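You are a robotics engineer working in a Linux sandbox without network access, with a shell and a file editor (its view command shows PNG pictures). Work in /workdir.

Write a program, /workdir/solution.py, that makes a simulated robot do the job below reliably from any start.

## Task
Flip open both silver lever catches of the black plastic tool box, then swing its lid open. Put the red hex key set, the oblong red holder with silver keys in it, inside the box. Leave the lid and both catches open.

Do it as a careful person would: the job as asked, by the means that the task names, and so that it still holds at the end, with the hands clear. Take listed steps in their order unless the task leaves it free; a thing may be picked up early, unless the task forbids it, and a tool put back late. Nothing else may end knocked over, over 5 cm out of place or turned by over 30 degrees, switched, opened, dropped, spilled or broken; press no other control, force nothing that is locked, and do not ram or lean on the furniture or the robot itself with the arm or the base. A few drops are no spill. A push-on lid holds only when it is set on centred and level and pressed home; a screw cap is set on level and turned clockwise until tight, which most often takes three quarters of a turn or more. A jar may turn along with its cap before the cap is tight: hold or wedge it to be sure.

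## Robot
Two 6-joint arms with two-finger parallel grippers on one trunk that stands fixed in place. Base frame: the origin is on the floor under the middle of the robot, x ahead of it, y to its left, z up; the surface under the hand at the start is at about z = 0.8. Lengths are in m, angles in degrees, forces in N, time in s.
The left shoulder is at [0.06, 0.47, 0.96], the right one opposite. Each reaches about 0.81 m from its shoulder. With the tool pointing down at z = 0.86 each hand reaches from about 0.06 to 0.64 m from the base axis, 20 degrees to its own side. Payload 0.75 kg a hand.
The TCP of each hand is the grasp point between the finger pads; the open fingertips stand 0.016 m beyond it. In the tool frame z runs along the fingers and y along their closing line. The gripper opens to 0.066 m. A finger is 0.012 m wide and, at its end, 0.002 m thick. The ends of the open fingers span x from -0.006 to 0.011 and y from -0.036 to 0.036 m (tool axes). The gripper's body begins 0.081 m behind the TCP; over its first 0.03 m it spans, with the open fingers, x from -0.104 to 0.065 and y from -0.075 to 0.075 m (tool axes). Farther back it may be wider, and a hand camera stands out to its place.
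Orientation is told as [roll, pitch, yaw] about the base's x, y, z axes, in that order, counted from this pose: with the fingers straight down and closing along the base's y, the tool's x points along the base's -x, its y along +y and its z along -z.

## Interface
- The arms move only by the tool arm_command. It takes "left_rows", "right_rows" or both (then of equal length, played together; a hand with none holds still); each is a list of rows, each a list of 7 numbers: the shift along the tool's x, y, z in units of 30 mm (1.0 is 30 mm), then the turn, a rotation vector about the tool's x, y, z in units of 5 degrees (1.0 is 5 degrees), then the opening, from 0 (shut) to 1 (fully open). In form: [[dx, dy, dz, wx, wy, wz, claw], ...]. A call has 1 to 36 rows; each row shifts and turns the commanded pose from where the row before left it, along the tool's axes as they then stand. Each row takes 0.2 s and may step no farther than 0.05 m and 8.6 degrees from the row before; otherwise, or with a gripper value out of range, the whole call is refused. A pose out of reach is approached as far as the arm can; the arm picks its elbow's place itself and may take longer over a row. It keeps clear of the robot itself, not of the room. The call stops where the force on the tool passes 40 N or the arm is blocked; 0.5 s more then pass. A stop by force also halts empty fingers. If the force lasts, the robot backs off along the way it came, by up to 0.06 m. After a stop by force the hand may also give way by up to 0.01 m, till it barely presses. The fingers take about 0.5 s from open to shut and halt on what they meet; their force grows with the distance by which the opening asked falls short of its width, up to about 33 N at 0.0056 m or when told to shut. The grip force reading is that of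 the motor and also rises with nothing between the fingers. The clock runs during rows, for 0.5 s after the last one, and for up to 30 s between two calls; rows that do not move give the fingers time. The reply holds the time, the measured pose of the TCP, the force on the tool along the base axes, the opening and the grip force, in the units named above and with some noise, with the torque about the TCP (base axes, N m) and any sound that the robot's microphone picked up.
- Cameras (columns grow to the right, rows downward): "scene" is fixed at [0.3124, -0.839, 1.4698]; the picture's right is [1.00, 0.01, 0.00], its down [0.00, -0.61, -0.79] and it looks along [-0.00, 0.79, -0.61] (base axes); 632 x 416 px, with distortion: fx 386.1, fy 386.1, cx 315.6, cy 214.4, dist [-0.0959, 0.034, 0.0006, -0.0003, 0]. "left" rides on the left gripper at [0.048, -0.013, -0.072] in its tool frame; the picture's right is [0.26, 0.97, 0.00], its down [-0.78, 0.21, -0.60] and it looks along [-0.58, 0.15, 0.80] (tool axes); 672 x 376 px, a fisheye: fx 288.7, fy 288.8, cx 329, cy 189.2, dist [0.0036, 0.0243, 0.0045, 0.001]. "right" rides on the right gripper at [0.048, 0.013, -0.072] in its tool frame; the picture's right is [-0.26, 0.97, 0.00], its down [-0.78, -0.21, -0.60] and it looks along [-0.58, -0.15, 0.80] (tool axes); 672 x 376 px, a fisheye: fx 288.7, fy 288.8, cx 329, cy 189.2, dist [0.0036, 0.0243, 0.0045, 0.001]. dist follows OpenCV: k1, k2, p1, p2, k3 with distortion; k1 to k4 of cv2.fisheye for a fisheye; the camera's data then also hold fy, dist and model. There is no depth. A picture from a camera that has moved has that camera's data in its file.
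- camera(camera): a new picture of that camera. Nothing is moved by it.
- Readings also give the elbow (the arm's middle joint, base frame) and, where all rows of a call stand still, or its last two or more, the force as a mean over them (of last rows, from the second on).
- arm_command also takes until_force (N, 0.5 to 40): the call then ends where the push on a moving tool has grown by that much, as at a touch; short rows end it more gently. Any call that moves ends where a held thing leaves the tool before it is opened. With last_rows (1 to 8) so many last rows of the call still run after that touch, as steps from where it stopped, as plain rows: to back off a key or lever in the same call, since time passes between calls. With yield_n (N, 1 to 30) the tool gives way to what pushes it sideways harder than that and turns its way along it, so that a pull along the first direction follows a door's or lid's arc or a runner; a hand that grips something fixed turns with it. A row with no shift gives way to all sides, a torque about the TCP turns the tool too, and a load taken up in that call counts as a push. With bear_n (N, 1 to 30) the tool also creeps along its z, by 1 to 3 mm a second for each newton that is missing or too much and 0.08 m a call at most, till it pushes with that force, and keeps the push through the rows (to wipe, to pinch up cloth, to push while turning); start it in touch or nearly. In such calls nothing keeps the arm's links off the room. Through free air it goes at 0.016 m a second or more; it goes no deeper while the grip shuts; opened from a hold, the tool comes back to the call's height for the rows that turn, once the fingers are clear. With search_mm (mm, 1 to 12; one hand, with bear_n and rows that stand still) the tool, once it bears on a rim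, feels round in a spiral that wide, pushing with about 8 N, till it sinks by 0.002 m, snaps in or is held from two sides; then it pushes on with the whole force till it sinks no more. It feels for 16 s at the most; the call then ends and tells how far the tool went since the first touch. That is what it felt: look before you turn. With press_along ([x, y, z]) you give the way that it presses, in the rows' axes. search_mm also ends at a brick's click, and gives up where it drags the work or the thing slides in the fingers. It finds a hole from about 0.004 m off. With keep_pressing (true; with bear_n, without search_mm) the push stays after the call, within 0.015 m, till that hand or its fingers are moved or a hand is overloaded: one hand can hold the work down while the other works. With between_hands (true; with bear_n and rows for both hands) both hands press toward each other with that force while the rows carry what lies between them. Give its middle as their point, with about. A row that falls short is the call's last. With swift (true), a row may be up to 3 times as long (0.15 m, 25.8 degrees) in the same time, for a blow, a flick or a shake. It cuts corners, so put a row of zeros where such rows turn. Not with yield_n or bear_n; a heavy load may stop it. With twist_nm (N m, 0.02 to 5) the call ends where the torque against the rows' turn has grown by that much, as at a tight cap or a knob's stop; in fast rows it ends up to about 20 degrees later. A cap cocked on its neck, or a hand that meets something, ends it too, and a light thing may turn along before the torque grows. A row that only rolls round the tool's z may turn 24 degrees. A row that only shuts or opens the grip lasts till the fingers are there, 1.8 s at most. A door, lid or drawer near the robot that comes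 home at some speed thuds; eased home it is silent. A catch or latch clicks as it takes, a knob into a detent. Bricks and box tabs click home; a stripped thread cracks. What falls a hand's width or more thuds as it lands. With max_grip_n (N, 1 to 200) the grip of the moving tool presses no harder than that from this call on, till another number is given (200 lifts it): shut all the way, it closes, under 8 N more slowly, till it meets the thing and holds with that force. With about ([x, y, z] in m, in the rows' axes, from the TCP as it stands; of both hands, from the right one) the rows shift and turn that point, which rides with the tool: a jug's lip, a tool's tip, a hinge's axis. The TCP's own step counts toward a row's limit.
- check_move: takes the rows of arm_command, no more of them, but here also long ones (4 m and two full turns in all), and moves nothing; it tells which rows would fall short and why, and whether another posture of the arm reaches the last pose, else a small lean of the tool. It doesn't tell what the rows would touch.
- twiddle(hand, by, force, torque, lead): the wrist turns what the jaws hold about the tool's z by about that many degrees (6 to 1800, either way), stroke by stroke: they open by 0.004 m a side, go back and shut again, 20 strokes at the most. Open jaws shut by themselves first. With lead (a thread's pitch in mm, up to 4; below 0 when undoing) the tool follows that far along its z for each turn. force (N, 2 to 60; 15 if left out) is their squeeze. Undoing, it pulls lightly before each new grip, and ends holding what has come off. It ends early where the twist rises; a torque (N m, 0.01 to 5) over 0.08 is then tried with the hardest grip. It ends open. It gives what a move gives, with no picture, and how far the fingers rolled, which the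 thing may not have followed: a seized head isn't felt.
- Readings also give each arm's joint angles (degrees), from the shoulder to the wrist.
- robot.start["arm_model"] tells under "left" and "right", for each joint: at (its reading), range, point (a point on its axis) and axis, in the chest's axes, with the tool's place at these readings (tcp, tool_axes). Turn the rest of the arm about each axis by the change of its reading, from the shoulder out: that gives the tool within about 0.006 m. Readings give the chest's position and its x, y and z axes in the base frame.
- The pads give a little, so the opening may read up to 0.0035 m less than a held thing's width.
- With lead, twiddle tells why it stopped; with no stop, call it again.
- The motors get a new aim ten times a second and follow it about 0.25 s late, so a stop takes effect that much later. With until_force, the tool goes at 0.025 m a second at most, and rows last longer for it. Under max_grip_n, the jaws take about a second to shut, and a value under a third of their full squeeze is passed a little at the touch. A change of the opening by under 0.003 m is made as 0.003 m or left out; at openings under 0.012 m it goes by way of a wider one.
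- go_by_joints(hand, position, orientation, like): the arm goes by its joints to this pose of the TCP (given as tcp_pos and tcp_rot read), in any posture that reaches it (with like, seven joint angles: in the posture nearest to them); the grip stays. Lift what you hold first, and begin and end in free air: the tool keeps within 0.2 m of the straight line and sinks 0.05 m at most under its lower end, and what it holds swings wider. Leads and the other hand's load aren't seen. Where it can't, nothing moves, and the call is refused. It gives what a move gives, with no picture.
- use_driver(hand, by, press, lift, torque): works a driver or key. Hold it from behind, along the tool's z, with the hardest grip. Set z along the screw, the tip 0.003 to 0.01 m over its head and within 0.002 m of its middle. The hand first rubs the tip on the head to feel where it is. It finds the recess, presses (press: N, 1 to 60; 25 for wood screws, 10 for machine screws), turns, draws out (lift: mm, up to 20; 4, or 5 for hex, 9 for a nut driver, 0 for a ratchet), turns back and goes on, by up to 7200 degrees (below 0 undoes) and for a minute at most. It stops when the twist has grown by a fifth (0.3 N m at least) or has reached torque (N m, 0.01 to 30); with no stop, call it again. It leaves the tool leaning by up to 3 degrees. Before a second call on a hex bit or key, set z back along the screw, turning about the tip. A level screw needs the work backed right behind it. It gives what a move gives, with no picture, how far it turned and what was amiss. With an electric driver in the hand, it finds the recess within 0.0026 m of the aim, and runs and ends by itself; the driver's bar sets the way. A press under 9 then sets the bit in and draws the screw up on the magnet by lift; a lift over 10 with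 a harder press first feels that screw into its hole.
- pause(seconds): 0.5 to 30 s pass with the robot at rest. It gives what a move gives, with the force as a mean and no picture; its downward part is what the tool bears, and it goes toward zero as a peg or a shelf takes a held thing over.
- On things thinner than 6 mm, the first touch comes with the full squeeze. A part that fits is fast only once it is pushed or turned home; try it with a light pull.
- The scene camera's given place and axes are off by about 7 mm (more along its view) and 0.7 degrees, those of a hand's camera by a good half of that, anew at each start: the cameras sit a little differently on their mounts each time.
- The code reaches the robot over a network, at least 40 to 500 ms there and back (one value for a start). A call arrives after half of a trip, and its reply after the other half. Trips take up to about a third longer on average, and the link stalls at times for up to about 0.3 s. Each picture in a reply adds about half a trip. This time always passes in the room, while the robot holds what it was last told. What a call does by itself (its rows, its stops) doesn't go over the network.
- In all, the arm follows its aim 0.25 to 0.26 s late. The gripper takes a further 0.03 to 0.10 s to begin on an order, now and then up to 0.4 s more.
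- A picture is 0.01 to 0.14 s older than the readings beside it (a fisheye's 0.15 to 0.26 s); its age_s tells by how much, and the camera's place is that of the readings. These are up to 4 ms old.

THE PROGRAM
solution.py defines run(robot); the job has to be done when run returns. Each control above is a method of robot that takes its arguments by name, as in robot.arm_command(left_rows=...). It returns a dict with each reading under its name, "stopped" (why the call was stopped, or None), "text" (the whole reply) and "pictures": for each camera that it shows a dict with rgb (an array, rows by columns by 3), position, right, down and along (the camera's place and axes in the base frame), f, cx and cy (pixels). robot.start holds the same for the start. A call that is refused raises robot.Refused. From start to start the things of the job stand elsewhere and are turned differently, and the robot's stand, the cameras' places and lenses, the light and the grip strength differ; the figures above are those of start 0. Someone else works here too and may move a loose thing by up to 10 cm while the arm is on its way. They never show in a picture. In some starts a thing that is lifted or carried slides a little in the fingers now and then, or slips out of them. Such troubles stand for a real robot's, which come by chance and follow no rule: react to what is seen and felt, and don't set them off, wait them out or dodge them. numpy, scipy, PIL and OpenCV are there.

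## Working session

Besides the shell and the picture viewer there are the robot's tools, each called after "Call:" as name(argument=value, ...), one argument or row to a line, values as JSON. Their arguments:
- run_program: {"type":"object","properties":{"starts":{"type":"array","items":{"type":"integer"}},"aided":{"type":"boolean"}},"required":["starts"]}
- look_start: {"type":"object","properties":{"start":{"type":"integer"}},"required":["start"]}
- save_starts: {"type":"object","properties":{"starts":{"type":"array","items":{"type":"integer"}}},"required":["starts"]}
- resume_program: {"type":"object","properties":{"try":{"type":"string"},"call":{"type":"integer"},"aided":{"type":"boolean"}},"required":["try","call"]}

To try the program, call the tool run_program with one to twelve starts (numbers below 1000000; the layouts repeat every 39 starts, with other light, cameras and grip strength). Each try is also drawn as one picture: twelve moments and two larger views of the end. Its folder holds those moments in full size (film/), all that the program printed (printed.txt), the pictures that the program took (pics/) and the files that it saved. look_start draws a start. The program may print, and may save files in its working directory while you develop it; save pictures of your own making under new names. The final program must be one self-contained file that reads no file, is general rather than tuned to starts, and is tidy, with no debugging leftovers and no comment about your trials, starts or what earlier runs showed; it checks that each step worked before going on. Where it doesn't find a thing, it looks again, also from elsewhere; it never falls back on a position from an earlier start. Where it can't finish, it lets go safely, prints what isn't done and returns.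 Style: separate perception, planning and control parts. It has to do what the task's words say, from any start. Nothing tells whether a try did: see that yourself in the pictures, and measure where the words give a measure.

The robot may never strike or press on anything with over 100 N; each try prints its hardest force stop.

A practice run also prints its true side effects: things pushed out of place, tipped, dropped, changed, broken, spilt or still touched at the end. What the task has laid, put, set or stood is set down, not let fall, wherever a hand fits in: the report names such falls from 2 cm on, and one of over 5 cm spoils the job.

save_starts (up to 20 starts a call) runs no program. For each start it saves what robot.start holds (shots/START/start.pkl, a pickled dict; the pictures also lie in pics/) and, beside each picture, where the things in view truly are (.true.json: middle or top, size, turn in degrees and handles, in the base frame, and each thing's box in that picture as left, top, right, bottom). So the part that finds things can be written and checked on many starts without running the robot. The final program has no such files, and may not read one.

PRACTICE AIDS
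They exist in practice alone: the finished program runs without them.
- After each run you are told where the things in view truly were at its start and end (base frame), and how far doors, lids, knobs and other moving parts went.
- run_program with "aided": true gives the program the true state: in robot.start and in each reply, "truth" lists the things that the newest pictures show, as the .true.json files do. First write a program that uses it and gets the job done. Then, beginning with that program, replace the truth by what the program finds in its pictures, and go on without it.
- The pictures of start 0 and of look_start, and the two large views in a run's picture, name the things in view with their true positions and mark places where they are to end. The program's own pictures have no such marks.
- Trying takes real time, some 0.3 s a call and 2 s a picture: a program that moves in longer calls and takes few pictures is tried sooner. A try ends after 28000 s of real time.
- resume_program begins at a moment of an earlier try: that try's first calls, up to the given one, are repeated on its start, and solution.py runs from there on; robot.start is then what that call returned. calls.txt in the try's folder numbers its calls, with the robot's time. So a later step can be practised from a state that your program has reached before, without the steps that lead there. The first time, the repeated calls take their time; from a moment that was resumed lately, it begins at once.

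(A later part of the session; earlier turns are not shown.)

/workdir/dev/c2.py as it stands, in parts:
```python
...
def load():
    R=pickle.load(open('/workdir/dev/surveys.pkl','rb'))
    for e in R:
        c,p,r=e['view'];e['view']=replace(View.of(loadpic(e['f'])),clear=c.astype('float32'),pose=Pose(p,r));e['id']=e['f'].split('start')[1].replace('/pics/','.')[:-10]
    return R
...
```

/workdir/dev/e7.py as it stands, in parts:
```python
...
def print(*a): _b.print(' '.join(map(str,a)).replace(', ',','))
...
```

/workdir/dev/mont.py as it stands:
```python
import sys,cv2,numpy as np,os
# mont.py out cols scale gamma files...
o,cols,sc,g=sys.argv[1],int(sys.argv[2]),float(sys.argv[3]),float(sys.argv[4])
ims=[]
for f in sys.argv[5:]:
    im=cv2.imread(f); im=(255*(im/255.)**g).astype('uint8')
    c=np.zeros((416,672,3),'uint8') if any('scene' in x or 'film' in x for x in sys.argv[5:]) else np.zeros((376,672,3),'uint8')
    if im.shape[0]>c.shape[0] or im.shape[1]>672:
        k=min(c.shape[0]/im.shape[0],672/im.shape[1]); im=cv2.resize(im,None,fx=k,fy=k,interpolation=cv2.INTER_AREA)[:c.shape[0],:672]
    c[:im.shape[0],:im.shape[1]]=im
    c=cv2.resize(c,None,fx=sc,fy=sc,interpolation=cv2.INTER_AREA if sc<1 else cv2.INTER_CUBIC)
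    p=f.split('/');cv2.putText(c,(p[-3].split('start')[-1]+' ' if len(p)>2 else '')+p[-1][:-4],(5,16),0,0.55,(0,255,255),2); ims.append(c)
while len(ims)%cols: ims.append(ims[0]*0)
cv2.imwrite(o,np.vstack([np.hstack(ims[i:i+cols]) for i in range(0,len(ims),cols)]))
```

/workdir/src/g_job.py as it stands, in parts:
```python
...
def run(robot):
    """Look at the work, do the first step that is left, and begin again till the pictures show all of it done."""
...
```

View /workdir/view/a.png

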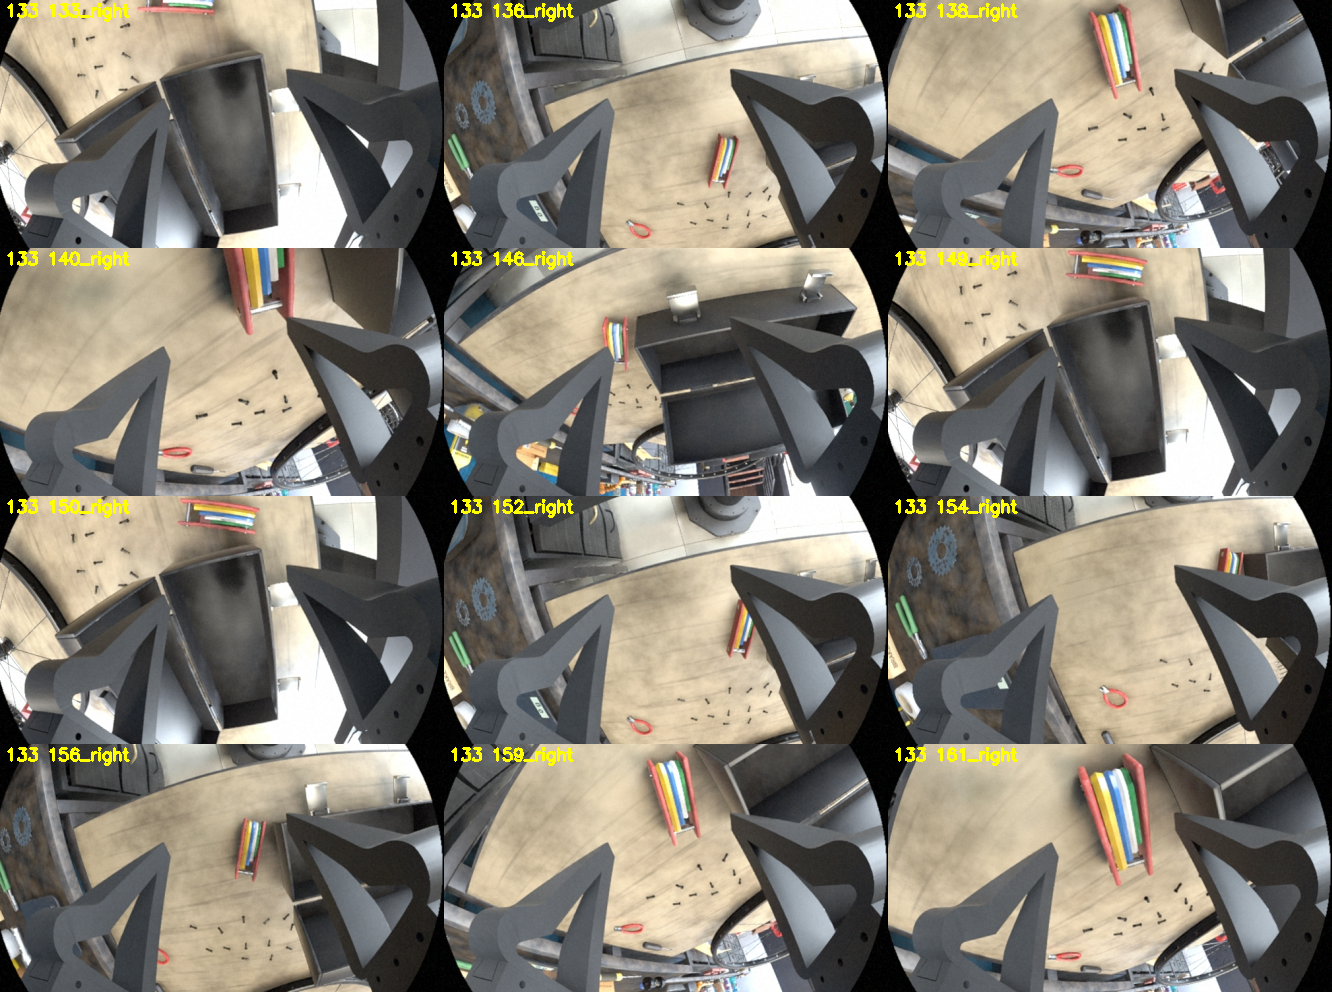

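Call:
run_program(
  starts=[136,137,138,2011,3127,4583,5219,6741,7302,8866,9415,10758],
)

```text
start 136: the program ran to its end; ended at 275 s after 151 calls; force stops 0; side effects: none; picture: runs/031_start136/film.png
truly, at the start (base frame, m): left tool box catch middle [0.328, 0.045, 0.865], turned to 0.0 degrees (shut 0.0, open 80.0); right tool box catch middle [0.328, -0.145, 0.865], turned to 0.0 degrees (shut 0.0, open 80.0); tool box lid middle [0.398, -0.05, 0.9], turned to -0.0 degrees (shut 0.0, open 105.0); hex key set middle [0.391, -0.353, 0.814], turned -59.0 degrees; tool box middle [0.4, -0.05, 0.837], turned -90.0 degrees; spoke middle [0.512, 0.034, 0.802], turned 4.0 degrees; spoke middle [0.526, 0.035, 0.802], turned 177.0 degrees; spoke middle [0.539, 0.018, 0.802], turned 4.0 degrees; spoke middle [0.554, 0.047, 0.802], turned 5.0 degrees; spoke middle [0.567, 0.029, 0.802], turned 4.0 degrees; spoke middle [0.581, 0.036, 0.802], turned 177.0 degrees; spoke middle [0.595, 0.028, 0.802], turned 177.0 degrees; spoke nipple middle [0.535, -0.359, 0.803], turned -64.0 degrees; spoke middle [0.61, 0.022, 0.802], turned 178.0 degrees
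truly, at the end (base frame, m): left tool box catch middle [0.319, 0.049, 0.84], turned to 80.0 degrees (shut 0.0, open 80.0); right tool box catch middle [0.316, -0.141, 0.84], turned to 80.0 degrees (shut 0.0, open 80.0); tool box lid middle [0.519, -0.049, 0.926], turned to 105.0 degrees (shut 0.0, open 105.0); hex key set middle [0.408, -0.119, 0.818], turned -92.0 degrees; tool box top [0.409, -0.047, 0.804], turned -91.0 degrees; spoke nipple middle [0.518, -0.414, 0.803], turned 151.0 degrees; spoke nipple middle [0.535, -0.359, 0.803], turned -64.0 degrees; tool box middle [0.408, -0.047, 0.837], turned -91.0 degrees; spoke nipple middle [0.586, -0.314, 0.803], turned -91.0 degrees; spoke nipple middle [0.584, -0.397, 0.803], turned -28.0 degrees; shop rag middle [0.575, 0.452, 0.801], its own corners [[0.471, 0.494, 0.801], [0.472, 0.494, 0.803], [0.671, 0.503, 0.802], [0.67, 0.505, 0.801]], 52% lying open; spoke key middle [0.583, -0.532, 0.804], turned 30.0 degrees; spoke middle [0.498, 0.044, 0.802], turned 176.0 degrees; spoke middle [0.512, 0.034, 0.802], turned 4.0 degrees
truly, parts that move: left tool box catch turns from 0 (shut) to 80 (open) degrees: 0 at the start, 0 to 80 on the way, 80 at the end; right tool box catch turns from 0 (shut) to 80 (open) degrees: 0 at the start, 0 to 80 on the way, 80 at the end; tool box lid turns from 0 (shut) to 105 (open) degrees: -0 at the start, -0 to 105 on the way, 105 at the end; kitchen scale tare button slides from 0 (shut) to 2 (open) mm: -0 at the start, -0 to -0 on the way, -0 at the end
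Step: open the right catch
Step: open the left catch
Step: open the lid
Step: put the hex key set in the box
Setback: the hex key set is not seen where it was
Step: put the hex key set in the box
The job is done.

start 137: the program ran to its end; ended at 222 s after 136 calls; force stops 0; side effects: none; picture: runs/031_start137/film.png
truly, at the start (base frame, m): left tool box catch middle [0.328, -0.005, 0.865], turned to 0.0 degrees (shut 0.0, open 80.0); right tool box catch middle [0.328, -0.195, 0.865], turned to 0.0 degrees (shut 0.0, open 80.0); tool box lid middle [0.398, -0.1, 0.9], turned to -0.0 degrees (shut 0.0, open 105.0); hex key set middle [0.284, -0.393, 0.814], turned 143.0 degrees; tool box middle [0.4, -0.1, 0.837], turned -90.0 degrees; spoke nipple middle [0.532, -0.27, 0.803], turned -136.0 degrees
truly, at the end (base frame, m): left tool box catch middle [0.315, 0.005, 0.84], turned to 80.0 degrees (shut 0.0, open 80.0); right tool box catch middle [0.313, -0.185, 0.84], turned to 80.0 degrees (shut 0.0, open 80.0); tool box lid middle [0.516, -0.093, 0.926], turned to 105.0 degrees (shut 0.0, open 105.0); hex key set middle [0.405, -0.167, 0.818], turned -92.0 degrees; tool box top [0.406, -0.091, 0.804], turned -91.0 degrees; tool box middle [0.406, -0.091, 0.837], turned -91.0 degrees; shop rag middle [0.575, 0.402, 0.801], its own corners [[0.471, 0.444, 0.801], [0.472, 0.444, 0.803], [0.671, 0.453, 0.802], [0.67, 0.455, 0.801]], 52% lying open
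truly, parts that move: left tool box catch turns from 0 (shut) to 80 (open) degrees: 0 at the start, 0 to 80 on the way, 80 at the end; right tool box catch turns from 0 (shut) to 80 (open) degrees: 0 at the start, 0 to 80 on the way, 80 at the end; tool box lid turns from 0 (shut) to 105 (open) degrees: -0 at the start, -0 to 105 on the way, 105 at the end; kitchen scale tare button slides from 0 (shut) to 2 (open) mm: -0 at the start, -0 to -0 on the way, -0 at the end
Step: open the right catch
Step: open the left catch
Step: open the lid
Step: put the hex key set in the box
The job is done.

start 138: the program ran to its end; ended at 225 s after 141 calls; force stops 0; side effects: none; picture: runs/031_start138/film.png
truly, at the start (base frame, m): left tool box catch middle [0.378, 0.045, 0.865], turned to 0.0 degrees (shut 0.0, open 80.0); right tool box catch middle [0.378, -0.145, 0.865], turned to 0.0 degrees (shut 0.0, open 80.0); tool box lid middle [0.448, -0.05, 0.9], turned to -0.0 degrees (shut 0.0, open 105.0); hex key set middle [0.404, -0.456, 0.814], turned 65.0 degrees; tool box middle [0.45, -0.05, 0.837], turned -90.0 degrees; shop rag middle [0.625, 0.452, 0.801], its own corners [[0.521, 0.494, 0.801], [0.522, 0.494, 0.803], [0.721, 0.503, 0.802], [0.72, 0.506, 0.801]], 52% lying open
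truly, at the end (base frame, m): left tool box catch middle [0.366, 0.053, 0.84], turned to 80.0 degrees (shut 0.0, open 80.0); right tool box catch middle [0.364, -0.137, 0.84], turned to 80.0 degrees (shut 0.0, open 80.0); tool box lid middle [0.567, -0.045, 0.926], turned to 105.0 degrees (shut 0.0, open 105.0); hex key set middle [0.458, -0.12, 0.818], turned 88.0 degrees; tool box middle [0.457, -0.044, 0.837], turned -91.0 degrees; shop rag middle [0.625, 0.452, 0.801], its own corners [[0.521, 0.494, 0.801], [0.522, 0.494, 0.803], [0.721, 0.503, 0.802], [0.72, 0.506, 0.801]], 52% lying open
truly, parts that move: left tool box catch turns from 0 (shut) to 80 (open) degrees: 0 at the start, 0 to 80 on the way, 80 at the end; right tool box catch turns from 0 (shut) to 80 (open) degrees: 0 at the start, 0 to 80 on the way, 80 at the end; tool box lid turns from 0 (shut) to 105 (open) degrees: -0 at the start, -0 to 105 on the way, 105 at the end; kitchen scale tare button slides from 0 (shut) to 2 (open) mm: -0 at the start, -0 to -0 on the way, -0 at the end
Step: open the right catch
Step: open the left catch
Step: open the lid
Step: put the hex key set in the box
The job is done.

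start 2011: the program ran to its end; ended at 294 s after 160 calls; force stops 0; side effects: none; picture: runs/031_start2011/film.png
truly, at the start (base frame, m): left tool box catch middle [0.328, 0.045, 0.865], turned to 0.0 degrees (shut 0.0, open 80.0); right tool box catch middle [0.328, -0.145, 0.865], turned to 0.0 degrees (shut 0.0, open 80.0); tool box lid middle [0.398, -0.05, 0.9], turned to -0.0 degrees (shut 0.0, open 105.0); hex key set middle [0.281, -0.314, 0.814], turned -141.0 degrees; shop rag middle [0.575, 0.452, 0.801], its own corners [[0.471, 0.494, 0.801], [0.472, 0.494, 0.803], [0.671, 0.503, 0.802], [0.67, 0.506, 0.801]], 52% lying open; tool box middle [0.4, -0.05, 0.837], turned -90.0 degrees; spoke nipple middle [0.533, -0.261, 0.803], turned 31.0 degrees; spoke nipple middle [0.532, -0.22, 0.803], turned -136.0 degrees; spoke nipple middle [0.56, -0.211, 0.803], turned -116.0 degrees; spoke nipple middle [0.59, -0.263, 0.803], turned -95.0 degrees; spoke nipple middle [0.586, -0.314, 0.803], turned -91.0 degrees; spoke nipple middle [0.617, -0.22, 0.803], turned 144.0 degrees; bottle cap middle [0.76, 0.38, 0.888], turned -90.0 degrees; spoke nipple middle [0.624, -0.322, 0.803], turned 162.0 degrees; spoke nipple middle [0.634, -0.262, 0.803], turned 61.0 degrees; rim tape middle [0.73, 0.51, 0.816], turned -90.0 degrees
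truly, at the end (base frame, m): left tool box catch middle [0.316, 0.048, 0.84], turned to 80.0 degrees (shut 0.0, open 80.0); right tool box catch middle [0.315, -0.142, 0.84], turned to 80.0 degrees (shut 0.0, open 80.0); tool box lid middle [0.518, -0.048, 0.926], turned to 105.0 degrees (shut 0.0, open 105.0); hex key set middle [0.407, -0.126, 0.818], turned -92.0 degrees; tool box top [0.408, -0.048, 0.804], turned -90.0 degrees; tool box middle [0.407, -0.048, 0.837], turned -90.0 degrees; shop rag middle [0.575, 0.452, 0.801], its own corners [[0.471, 0.494, 0.801], [0.472, 0.494, 0.803], [0.671, 0.503, 0.802], [0.67, 0.506, 0.801]], 52% lying open; spoke middle [0.498, 0.044, 0.802], turned 176.0 degrees; spoke key middle [0.583, -0.532, 0.804], turned 30.0 degrees; spoke middle [0.512, 0.034, 0.802], turned 4.0 degrees; kitchen scale tare button middle [0.395, -0.724, 0.879], slid to -0.0 (shut 0.0, open 0.002)
truly, parts that move: left tool box catch turns from 0 (shut) to 80 (open) degrees: 0 at the start, 0 to 80 on the way, 80 at the end; right tool box catch turns from 0 (shut) to 80 (open) degrees: 0 at the start, 0 to 80 on the way, 80 at the end; tool box lid turns from 0 (shut) to 105 (open) degrees: -0 at the start, -0 to 105 on the way, 105 at the end; kitchen scale tare button slides from 0 (shut) to 2 (open) mm: -0 at the start, -0 to -0 on the way, -0 at the end
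Step: open the right catch
Step: open the left catch
Step: open the lid
Step: put the hex key set in the box
Setback: the hex key set is not seen where it was
Step: put the hex key set in the box
The job is done.

start 3127: the program ran to its end; ended at 240 s after 139 calls; force stops 0; side effects: none; picture: runs/031_start3127/film.png
truly, at the start (base frame, m): left tool box catch middle [0.378, 0.045, 0.865], turned to 0.0 degrees (shut 0.0, open 80.0); right tool box catch middle [0.378, -0.145, 0.865], turned to 0.0 degrees (shut 0.0, open 80.0); tool box lid middle [0.448, -0.05, 0.9], turned to -0.0 degrees (shut 0.0, open 105.0); hex key set middle [0.479, -0.425, 0.814], turned -142.0 degrees; tool box middle [0.45, -0.05, 0.837], turned -90.0 degrees
truly, at the end (base frame, m): left tool box catch middle [0.368, 0.05, 0.84], turned to 80.0 degrees (shut 0.0, open 80.0); right tool box catch middle [0.365, -0.14, 0.84], turned to 80.0 degrees (shut 0.0, open 80.0); tool box lid middle [0.568, -0.049, 0.926], turned to 105.0 degrees (shut 0.0, open 105.0); hex key set middle [0.453, -0.121, 0.818], turned -92.0 degrees; tool box top [0.458, -0.047, 0.804], turned -91.0 degrees; tool box middle [0.458, -0.047, 0.837], turned -91.0 degrees; shop rag middle [0.625, 0.452, 0.801], its own corners [[0.521, 0.494, 0.801], [0.522, 0.494, 0.803], [0.721, 0.503, 0.802], [0.72, 0.506, 0.801]], 52% lying open
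truly, parts that move: left tool box catch turns from 0 (shut) to 80 (open) degrees: 0 at the start, 0 to 80 on the way, 80 at the end; right tool box catch turns from 0 (shut) to 80 (open) degrees: 0 at the start, 0 to 80 on the way, 80 at the end; tool box lid turns from 0 (shut) to 105 (open) degrees: -0 at the start, -0 to 105 on the way, 105 at the end
Step: open the right catch
Step: open the left catch
Step: open the lid
Step: put the hex key set in the box
The job is done.

start 4583: the program ran to its end; ended at 256 s after 152 calls; force stops 0; side effects: none; picture: runs/031_start4583/film.png
truly, at the start (base frame, m): left tool box catch middle [0.328, -0.005, 0.865], turned to 0.0 degrees (shut 0.0, open 80.0); right tool box catch middle [0.328, -0.195, 0.865], turned to 0.0 degrees (shut 0.0, open 80.0); tool box lid middle [0.398, -0.1, 0.9], turned to -0.0 degrees (shut 0.0, open 105.0); hex key set middle [0.284, -0.393, 0.814], turned 143.0 degrees; tool box middle [0.4, -0.1, 0.837], turned -90.0 degrees; shop rag middle [0.575, 0.402, 0.801], its own corners [[0.471, 0.444, 0.801], [0.472, 0.444, 0.803], [0.671, 0.453, 0.802], [0.67, 0.455, 0.801]], 52% lying open; spoke middle [0.498, -0.006, 0.802], turned 176.0 degrees; spoke middle [0.512, -0.016, 0.802], turned 4.0 degrees; spoke middle [0.539, -0.032, 0.802], turned 4.0 degrees; spoke middle [0.526, -0.015, 0.802], turned 177.0 degrees; rim tape middle [0.73, 0.46, 0.816], turned -90.0 degrees; bottle cap middle [0.76, 0.33, 0.888], turned -90.0 degrees
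truly, at the end (base frame, m): left tool box catch middle [0.318, 0.003, 0.84], turned to 80.0 degrees (shut 0.0, open 80.0); right tool box catch middle [0.317, -0.187, 0.84], turned to 80.0 degrees (shut 0.0, open 80.0); tool box lid middle [0.519, -0.093, 0.926], turned to 105.0 degrees (shut 0.0, open 105.0); hex key set middle [0.407, -0.167, 0.818], turned 89.0 degrees; tool box top [0.409, -0.092, 0.804], turned -90.0 degrees; tool box middle [0.409, -0.092, 0.837], turned -90.0 degrees; shop rag middle [0.575, 0.402, 0.801], its own corners [[0.471, 0.444, 0.801], [0.472, 0.444, 0.803], [0.671, 0.453, 0.802], [0.67, 0.455, 0.801]], 52% lying open
truly, parts that move: left tool box catch turns from 0 (shut) to 80 (open) degrees: 0 at the start, 0 to 80 on the way, 80 at the end; right tool box catch turns from 0 (shut) to 80 (open) degrees: 0 at the start, 0 to 80 on the way, 80 at the end; tool box lid turns from 0 (shut) to 105 (open) degrees: -0 at the start, -0 to 105 on the way, 105 at the end; kitchen scale tare button slides from 0 (shut) to 2 (open) mm: -0 at the start, -0 to -0 on the way, -0 at the end
Step: open the right catch
Step: open the left catch
Step: open the lid
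Step: put the hex key set in the box
Setback: the hex key set is not seen where it was
Step: put the hex key set in the box
The job is done.

start 5219: the program ran to its end; ended at 254 s after 136 calls; force stops 0; side effects: none; picture: runs/031_start5219/film.png
truly, at the start (base frame, m): left tool box catch middle [0.328, 0.045, 0.865], turned to 0.0 degrees (shut 0.0, open 80.0); right tool box catch middle [0.328, -0.145, 0.865], turned to 0.0 degrees (shut 0.0, open 80.0); tool box lid middle [0.398, -0.05, 0.9], turned to -0.0 degrees (shut 0.0, open 105.0); hex key set middle [0.405, -0.416, 0.814], turned -97.0 degrees; tool box middle [0.4, -0.05, 0.837], turned -90.0 degrees; shop rag middle [0.575, 0.452, 0.801], its own corners [[0.471, 0.494, 0.801], [0.472, 0.494, 0.803], [0.671, 0.503, 0.802], [0.67, 0.505, 0.801]], 52% lying open; bottle cap middle [0.76, 0.38, 0.888], turned -90.0 degrees; rim tape middle [0.73, 0.51, 0.816], turned -90.0 degrees; spoke middle [0.498, 0.044, 0.802], turned 176.0 degrees; spoke nipple middle [0.617, -0.22, 0.803], turned 144.0 degrees; spoke middle [0.512, 0.034, 0.802], turned 4.0 degrees
truly, at the end (base frame, m): left tool box catch middle [0.311, 0.047, 0.84], turned to 80.0 degrees (shut 0.0, open 80.0); right tool box catch middle [0.311, -0.143, 0.84], turned to 80.0 degrees (shut 0.0, open 80.0); tool box lid middle [0.513, -0.048, 0.926], turned to 105.0 degrees (shut 0.0, open 105.0); hex key set middle [0.402, -0.126, 0.818], turned -91.0 degrees; tool box top [0.403, -0.048, 0.804], turned -90.0 degrees; tool box middle [0.402, -0.048, 0.837], turned -90.0 degrees; shop rag middle [0.575, 0.452, 0.801], its own corners [[0.471, 0.494, 0.801], [0.472, 0.494, 0.803], [0.671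, 0.503, 0.802], [0.67, 0.505, 0.801]], 52% lying open; spoke key middle [0.583, -0.532, 0.804], turned 30.0 degrees; spoke middle [0.498, 0.044, 0.802], turned 176.0 degrees; kitchen scale tare button middle [0.395, -0.724, 0.879], slid to -0.0 (shut 0.0, open 0.002); spoke middle [0.512, 0.034, 0.802], turned 4.0 degrees
truly, parts that move: left tool box catch turns from 0 (shut) to 80 (open) degrees: 0 at the start, 0 to 80 on the way, 80 at the end; right tool box catch turns from 0 (shut) to 80 (open) degrees: 0 at the start, 0 to 80 on the way, 80 at the end; tool box lid turns from 0 (shut) to 105 (open) degrees: -0 at the start, -0 to 105 on the way, 105 at the end; kitchen scale tare button slides from 0 (shut) to 2 (open) mm: -0 at the start, -0 to -0 on the way, -0 at the end
Step: open the right catch
Step: open the left catch
Step: open the lid
Step: put the hex key set in the box
The job is done.

start 6741: the program ran to its end; ended at 223 s after 137 calls; force stops 0; side effects: none; picture: runs/031_start6741/film.png
truly, at the start (base frame, m): left tool box catch middle [0.428, 0.045, 0.865], turned to 0.0 degrees (shut 0.0, open 80.0); right tool box catch middle [0.428, -0.145, 0.865], turned to 0.0 degrees (shut 0.0, open 80.0); tool box lid middle [0.498, -0.05, 0.9], turned to -0.0 degrees (shut 0.0, open 105.0); hex key set middle [0.531, -0.399, 0.814], turned 167.0 degrees; tool box middle [0.5, -0.05, 0.837], turned -90.0 degrees; spoke middle [0.598, 0.044, 0.802], turned 176.0 degrees; spoke middle [0.612, 0.034, 0.802], turned 4.0 degrees
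truly, at the end (base frame, m): left tool box catch middle [0.414, 0.051, 0.84], turned to 80.0 degrees (shut 0.0, open 80.0); right tool box catch middle [0.412, -0.139, 0.84], turned to 80.0 degrees (shut 0.0, open 80.0); tool box lid middle [0.615, -0.046, 0.926], turned to 105.0 degrees (shut 0.0, open 105.0); hex key set middle [0.506, -0.119, 0.818], turned -92.0 degrees; tool box top [0.505, -0.045, 0.804], turned -91.0 degrees; tool box middle [0.504, -0.045, 0.837], turned -91.0 degrees
truly, parts that move: left tool box catch turns from 0 (shut) to 80 (open) degrees: 0 at the start, 0 to 80 on the way, 80 at the end; right tool box catch turns from 0 (shut) to 80 (open) degrees: 0 at the start, 0 to 80 on the way, 80 at the end; tool box lid turns from 0 (shut) to 105 (open) degrees: -0 at the start, -0 to 105 on the way, 105 at the end; kitchen scale tare button slides from 0 (shut) to 2 (open) mm: -0 at the start, -0 to -0 on the way, -0 at the end
Step: open the right catch
Step: open the left catch
Step: open the lid
Step: put the hex key set in the box
The job is done.

start 7302: the program ran to its end; ended at 246 s after 139 calls; force stops 0; side effects: none; picture: runs/031_start7302/film.png
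truly, at the start (base frame, m): left tool box catch middle [0.328, 0.045, 0.865], turned to 0.0 degrees (shut 0.0, open 80.0); right tool box catch middle [0.328, -0.145, 0.865], turned to 0.0 degrees (shut 0.0, open 80.0); tool box lid middle [0.398, -0.05, 0.9], turned to -0.0 degrees (shut 0.0, open 105.0); hex key set middle [0.426, -0.399, 0.814], turned 15.0 degrees; tool box middle [0.4, -0.05, 0.837], turned -90.0 degrees; spoke middle [0.539, 0.018, 0.802], turned 4.0 degrees; spoke middle [0.554, 0.047, 0.802], turned 5.0 degrees; spoke middle [0.567, 0.029, 0.802], turned 4.0 degrees; spoke middle [0.581, 0.036, 0.802], turned 177.0 degrees; spoke middle [0.595, 0.028, 0.802], turned 177.0 degrees
truly, at the end (base frame, m): left tool box catch middle [0.315, 0.044, 0.84], turned to 80.0 degrees (shut 0.0, open 80.0); right tool box catch middle [0.313, -0.145, 0.84], turned to 80.0 degrees (shut 0.0, open 80.0); tool box lid middle [0.516, -0.053, 0.926], turned to 105.0 degrees (shut 0.0, open 105.0); hex key set middle [0.404, -0.127, 0.818], turned 89.0 degrees; tool box top [0.406, -0.052, 0.804], turned -91.0 degrees; tool box middle [0.406, -0.052, 0.837], turned -91.0 degrees; shop rag middle [0.575, 0.452, 0.801], its own corners [[0.471, 0.494, 0.801], [0.472, 0.494, 0.803], [0.671, 0.503, 0.802], [0.67, 0.505, 0.801]], 52% lying open; spoke key middle [0.583, -0.532, 0.804], turned 30.0 degrees; spoke middle [0.498, 0.044, 0.802], turned 176.0 degrees; kitchen scale tare button middle [0.395, -0.724, 0.879], slid to -0.0 (shut 0.0, open 0.002)
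truly, parts that move: left tool box catch turns from 0 (shut) to 80 (open) degrees: 0 at the start, 0 to 80 on the way, 80 at the end; right tool box catch turns from 0 (shut) to 80 (open) degrees: 0 at the start, 0 to 80 on the way, 80 at the end; tool box lid turns from 0 (shut) to 105 (open) degrees: -0 at the start, -0 to 105 on the way, 105 at the end; kitchen scale tare button slides from 0 (shut) to 2 (open) mm: -0 at the start, -0 to -0 on the way, -0 at the end
Step: open the right catch
Step: open the left catch
Step: open the lid
Step: put the hex key set in the box
The job is done.

start 8866: the program ran to its end; ended at 374 s after 180 calls; force stops 0; side effects: none; picture: runs/031_start8866/film.png
truly, at the start (base frame, m): left tool box catch middle [0.328, 0.045, 0.865], turned to 0.0 degrees (shut 0.0, open 80.0); right tool box catch middle [0.328, -0.145, 0.865], turned to 0.0 degrees (shut 0.0, open 80.0); tool box lid middle [0.398, -0.05, 0.9], turned to -0.0 degrees (shut 0.0, open 105.0); hex key set middle [0.358, -0.331, 0.814], turned -97.0 degrees; tool box middle [0.4, -0.05, 0.837], turned -90.0 degrees; spoke middle [0.498, 0.044, 0.802], turned 176.0 degrees; spoke middle [0.512, 0.034, 0.802], turned 4.0 degrees; spoke middle [0.526, 0.035, 0.802], turned 177.0 degrees; spoke middle [0.539, 0.018, 0.802], turned 4.0 degrees; spoke middle [0.554, 0.047, 0.802], turned 5.0 degrees; spoke middle [0.567, 0.029, 0.802], turned 4.0 degrees; spoke middle [0.581, 0.036, 0.802], turned 177.0 degrees; spoke middle [0.595, 0.028, 0.802], turned 177.0 degrees; spoke nipple middle [0.518, -0.414, 0.803], turned 151.0 degrees; spoke middle [0.61, 0.022, 0.802], turned 178.0 degrees
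truly, at the end (base frame, m): left tool box catch middle [0.319, 0.048, 0.84], turned to 80.0 degrees (shut 0.0, open 80.0); right tool box catch middle [0.317, -0.142, 0.84], turned to 80.0 degrees (shut 0.0, open 80.0); tool box lid middle [0.52, -0.049, 0.926], turned to 105.0 degrees (shut 0.0, open 105.0); hex key set middle [0.412, -0.12, 0.818], turned -91.0 degrees; tool box top [0.41, -0.048, 0.804], turned -91.0 degrees; tool box middle [0.409, -0.048, 0.837], turned -91.0 degrees; spoke key middle [0.583, -0.532, 0.804], turned 30.0 degrees; spoke middle [0.498, 0.044, 0.802], turned 176.0 degrees; kitchen scale tare button middle [0.395, -0.724, 0.879], slid to -0.0 (shut 0.0, open 0.002); spoke middle [0.512, 0.034, 0.802], turned 4.0 degrees
truly, parts that move: left tool box catch turns from 0 (shut) to 80 (open) degrees: 0 at the start, 0 to 80 on the way, 80 at the end; right tool box catch turns from 0 (shut) to 80 (open) degrees: 0 at the start, 0 to 80 on the way, 80 at the end; tool box lid turns from 0 (shut) to 105 (open) degrees: -0 at the start, -0 to 105 on the way, 105 at the end; kitchen scale tare button slides from 0 (shut) to 2 (open) mm: -0 at the start, -0 to -0 on the way, -0 at the end
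Step: open the right catch
Step: open the left catch
Step: open the lid
Step: put the hex key set in the box
Setback: stopped in row 6 (right hand): the held thing left the tool; the commanded pose is now the measured one
Step: put the hex key set in the box
Setback: stopped in row 5 (right hand): the held thing left the tool; the commanded pose is now the measured one
Step: put the hex key set in the box
The job is done.

start 9415: the program ran to its end; ended at 269 s after 140 calls; force stops 0; side effects: none; picture: runs/031_start9415/film.png
truly, at the start (base frame, m): left tool box catch middle [0.428, 0.045, 0.865], turned to 0.0 degrees (shut 0.0, open 80.0); right tool box catch middle [0.428, -0.145, 0.865], turned to 0.0 degrees (shut 0.0, open 80.0); tool box lid middle [0.498, -0.05, 0.9], turned to -0.0 degrees (shut 0.0, open 105.0); hex key set middle [0.528, -0.314, 0.814], turned -21.0 degrees; tool box middle [0.5, -0.05, 0.837], turned -90.0 degrees; spoke middle [0.598, 0.044, 0.802], turned 176.0 degrees
truly, at the end (base frame, m): left tool box catch middle [0.414, 0.045, 0.84], turned to 80.0 degrees (shut 0.0, open 80.0); right tool box catch middle [0.416, -0.145, 0.84], turned to 80.0 degrees (shut 0.0, open 80.0); tool box lid middle [0.617, -0.048, 0.926], turned to 105.0 degrees (shut 0.0, open 105.0); hex key set middle [0.507, -0.125, 0.818], turned 89.0 degrees; tool box top [0.507, -0.049, 0.804], turned -89.0 degrees; tool box middle [0.506, -0.049, 0.837], turned -89.0 degrees
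truly, parts that move: left tool box catch turns from 0 (shut) to 80 (open) degrees: 0 at the start, 0 to 80 on the way, 80 at the end; right tool box catch turns from 0 (shut) to 80 (open) degrees: 0 at the start, 0 to 80 on the way, 80 at the end; tool box lid turns from 0 (shut) to 105 (open) degrees: -0 at the start, -0 to 105 on the way, 105 at the end; kitchen scale tare button slides from 0 (shut) to 2 (open) mm: -0 at the start, -0 to -0 on the way, -0 at the end
Step: open the right catch
Step: open the left catch
Step: open the lid
Step: put the hex key set in the box
The job is done.

start 10758: the program ran to its end; ended at 251 s after 152 calls; force stops 0; side effects: none; picture: runs/031_start10758/film.png
truly, at the start (base frame, m): left tool box catch middle [0.428, 0.045, 0.865], turned to 0.0 degrees (shut 0.0, open 80.0); right tool box catch middle [0.428, -0.145, 0.865], turned to 0.0 degrees (shut 0.0, open 80.0); tool box lid middle [0.498, -0.05, 0.9], turned to -0.0 degrees (shut 0.0, open 105.0); hex key set middle [0.531, -0.399, 0.814], turned 167.0 degrees; tool box middle [0.5, -0.05, 0.837], turned -90.0 degrees; spoke middle [0.598, 0.044, 0.802], turned 176.0 degrees; spoke middle [0.612, 0.034, 0.802], turned 4.0 degrees
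truly, at the end (base frame, m): left tool box catch middle [0.415, 0.048, 0.84], turned to 80.0 degrees (shut 0.0, open 80.0); right tool box catch middle [0.415, -0.142, 0.84], turned to 80.0 degrees (shut 0.0, open 80.0); tool box lid middle [0.617, -0.047, 0.926], turned to 105.0 degrees (shut 0.0, open 105.0); hex key set middle [0.507, -0.121, 0.818], turned -92.0 degrees; tool box top [0.507, -0.047, 0.804], turned -90.0 degrees; tool box middle [0.507, -0.047, 0.837], turned -90.0 degrees
truly, parts that move: left tool box catch turns from 0 (shut) to 80 (open) degrees: 0 at the start, 0 to 80 on the way, 80 at the end; right tool box catch turns from 0 (shut) to 80 (open) degrees: 0 at the start, 0 to 80 on the way, 80 at the end; tool box lid turns from 0 (shut) to 105 (open) degrees: -0 at the start, -0 to 105 on the way, 105 at the end; kitchen scale tare button slides from 0 (shut) to 2 (open) mm: -0 at the start, -0 to -0 on the way, -0 at the end
Step: open the right catch
Step: open the left catch
Step: open the lid
Step: put the hex key set in the box
Setback: the hex key set is not seen where it was
Step: put the hex key set in the box
The job is done.
```

```bash
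cd /workdir; python3 - <<'EOF'
import glob,json,numpy as np,subprocess
F=[]
for s in (136,2011,4583,10758):
    P=sorted(glob.glob(f'runs/031_start{s}/pics/*_right.png'));D=[json.load(open(p[:-4]+'.json')) for p in P]
    sv=[i for i,d in enumerate(D) if i and d['along'][0]>.68 and -.75<d['along'][2]<-.5 and d['position'][2]>1.02]
    a,b=sv[3],sv[4]
    print(s,[p[-13:-10] for p in P[a:b+6]])
    F+=[P[a+3],P[b-2] if b-2>a+3 else P[a+3],P[b-1],P[b+3]]
subprocess.run(['rm','-f','view/a.png']);subprocess.run(['python3','dev/mont.py','view/a.png','4','0.55','0.8',*F])
EOF
```

```text
136 ['129', '132', '133', '135', '138', '140', '146', '149', '150', '152', '154', '157']
2011 ['131', '134', '135', '137', '139', '142', '144', '146', '149', '151', '157', '159', '160', '163', '165', '167']
4583 ['131', '134', '135', '137', '139', '142', '147', '150', '151', '153', '156', '158']
10758 ['128', '131', '132', '134', '136', '139', '144', '147', '148', '150', '152', '154']
```

View /workdir/view/a.png

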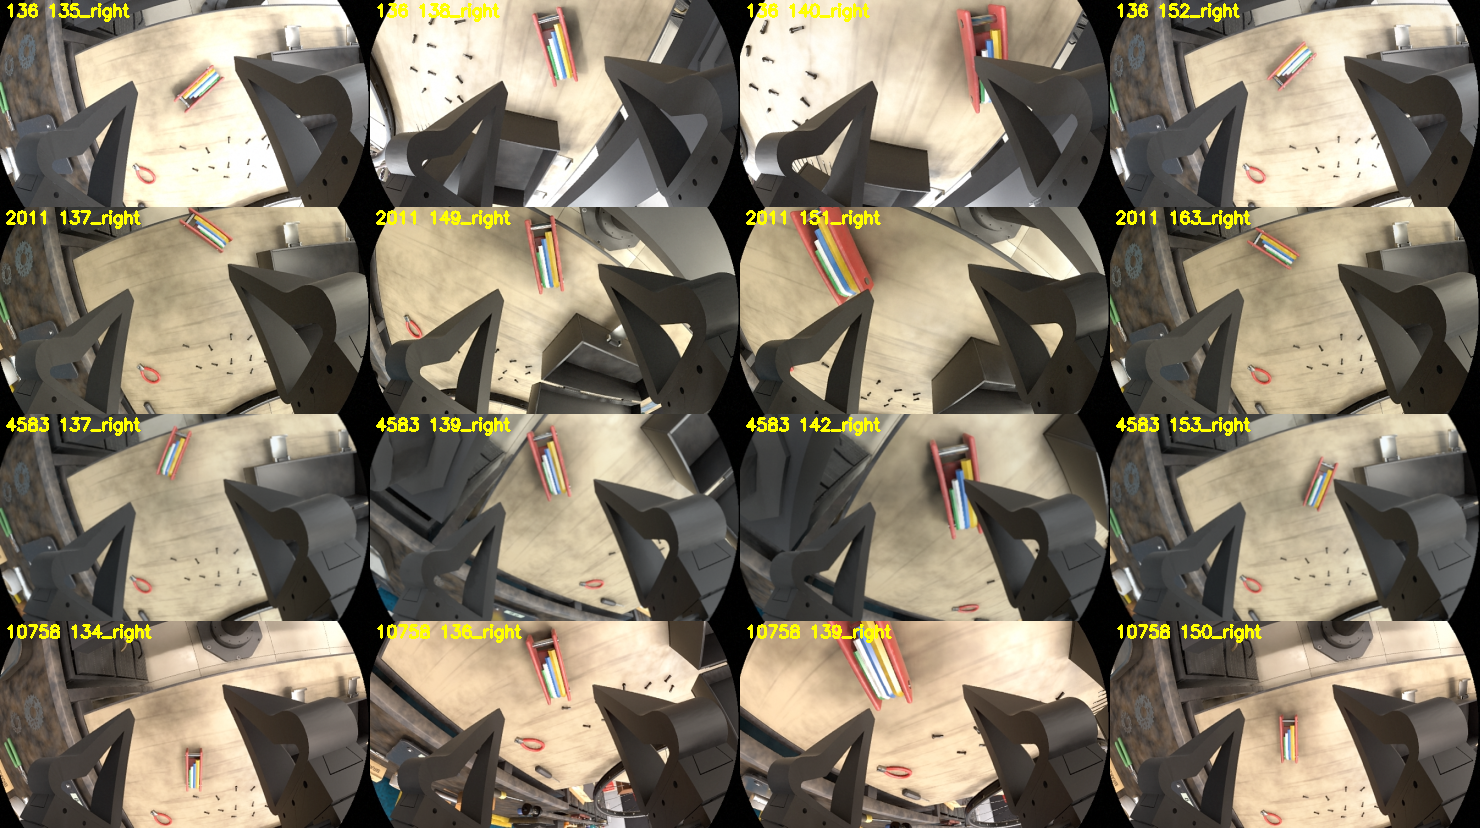

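View /workdir/runs/031_start8866/film.png

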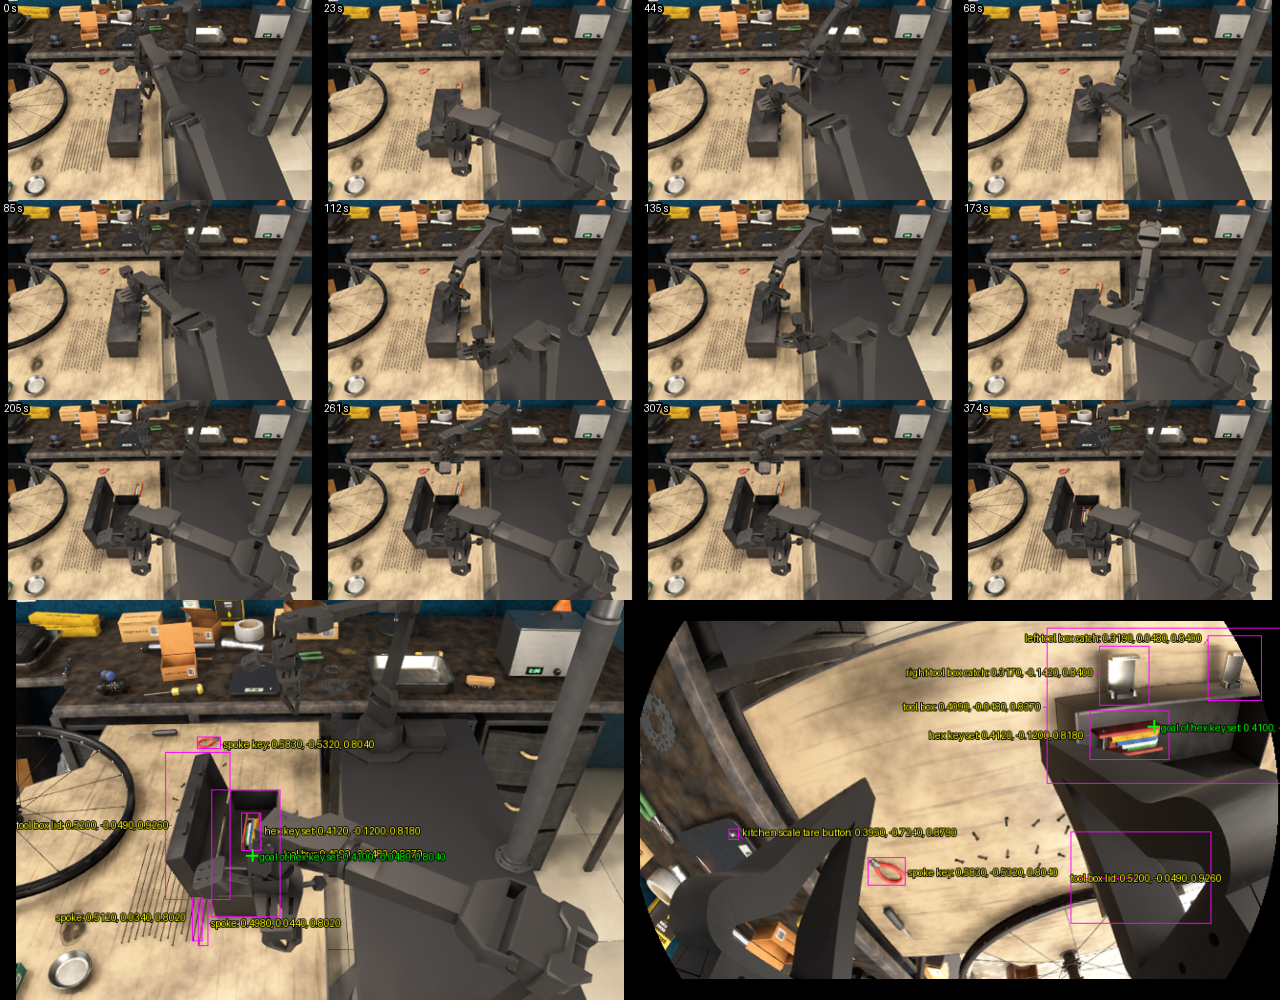

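```bash
cd /workdir; cmp solution.py runs/031_start8866/solution.py && cmp solution.py runs/030_start124/solution.py && echo same; grep -n -i -E "open\(|pickle|truth|debug|trial|start [0-9]|TODO|imwrite|imread" solution.py; grep -n "print(" solution.py; grep -n "^ *#" solution.py | grep -v "=====" ; awk 'length>120' solution.py | wc -l; grep -h -E "Setback|done" runs/03[01]*/printed.txt | cut -c1-75 | sort | uniq -c
```

```text
same
1387:            print("Step:", Job.STEPS[steps[0]])
1390:            print("Setback:", setback)
1396:            print("Setback:", setback)
1397:    print("Not done: " + "; ".join(Job.STEPS[step] for step in steps) if steps else "The job is done.")
22:# The arms; the gripper is told in tool axes.
30:# The box, in its own frame: the origin is under its middle, x points from the catches to the hinge.
41:# The hex key set's red holder: its length, width and height, and how far its side plates are from its middle.
54:# Geometry
137:# Perception: cameras and edge matching
220:# What the picture does across an edge, going outward from the face that is seen.
328:# Perception: the fingers
375:# Perception: the box
558:# Perception: the hex key set
651:# Perception: what the sightings tell together
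716:# Planning: poses of the tool, in the box's frame unless told otherwise
771:# To pry a catch, the hand comes in from the box's end. The right one dips enough to clear the hex key set,
772:# the left one, which reaches farther, little enough to keep its wrist bent.
902:# Control: the hands
1068:# Control: looking at the work
1165:# Control: the steps of the job
0
      1 Setback: stopped in row 5 (right hand): the held thing left the tool; the c
      1 Setback: stopped in row 6 (right hand): the held thing left the tool; the c
      5 Setback: the hex key set is not seen where it was
     24 The job is done.
```

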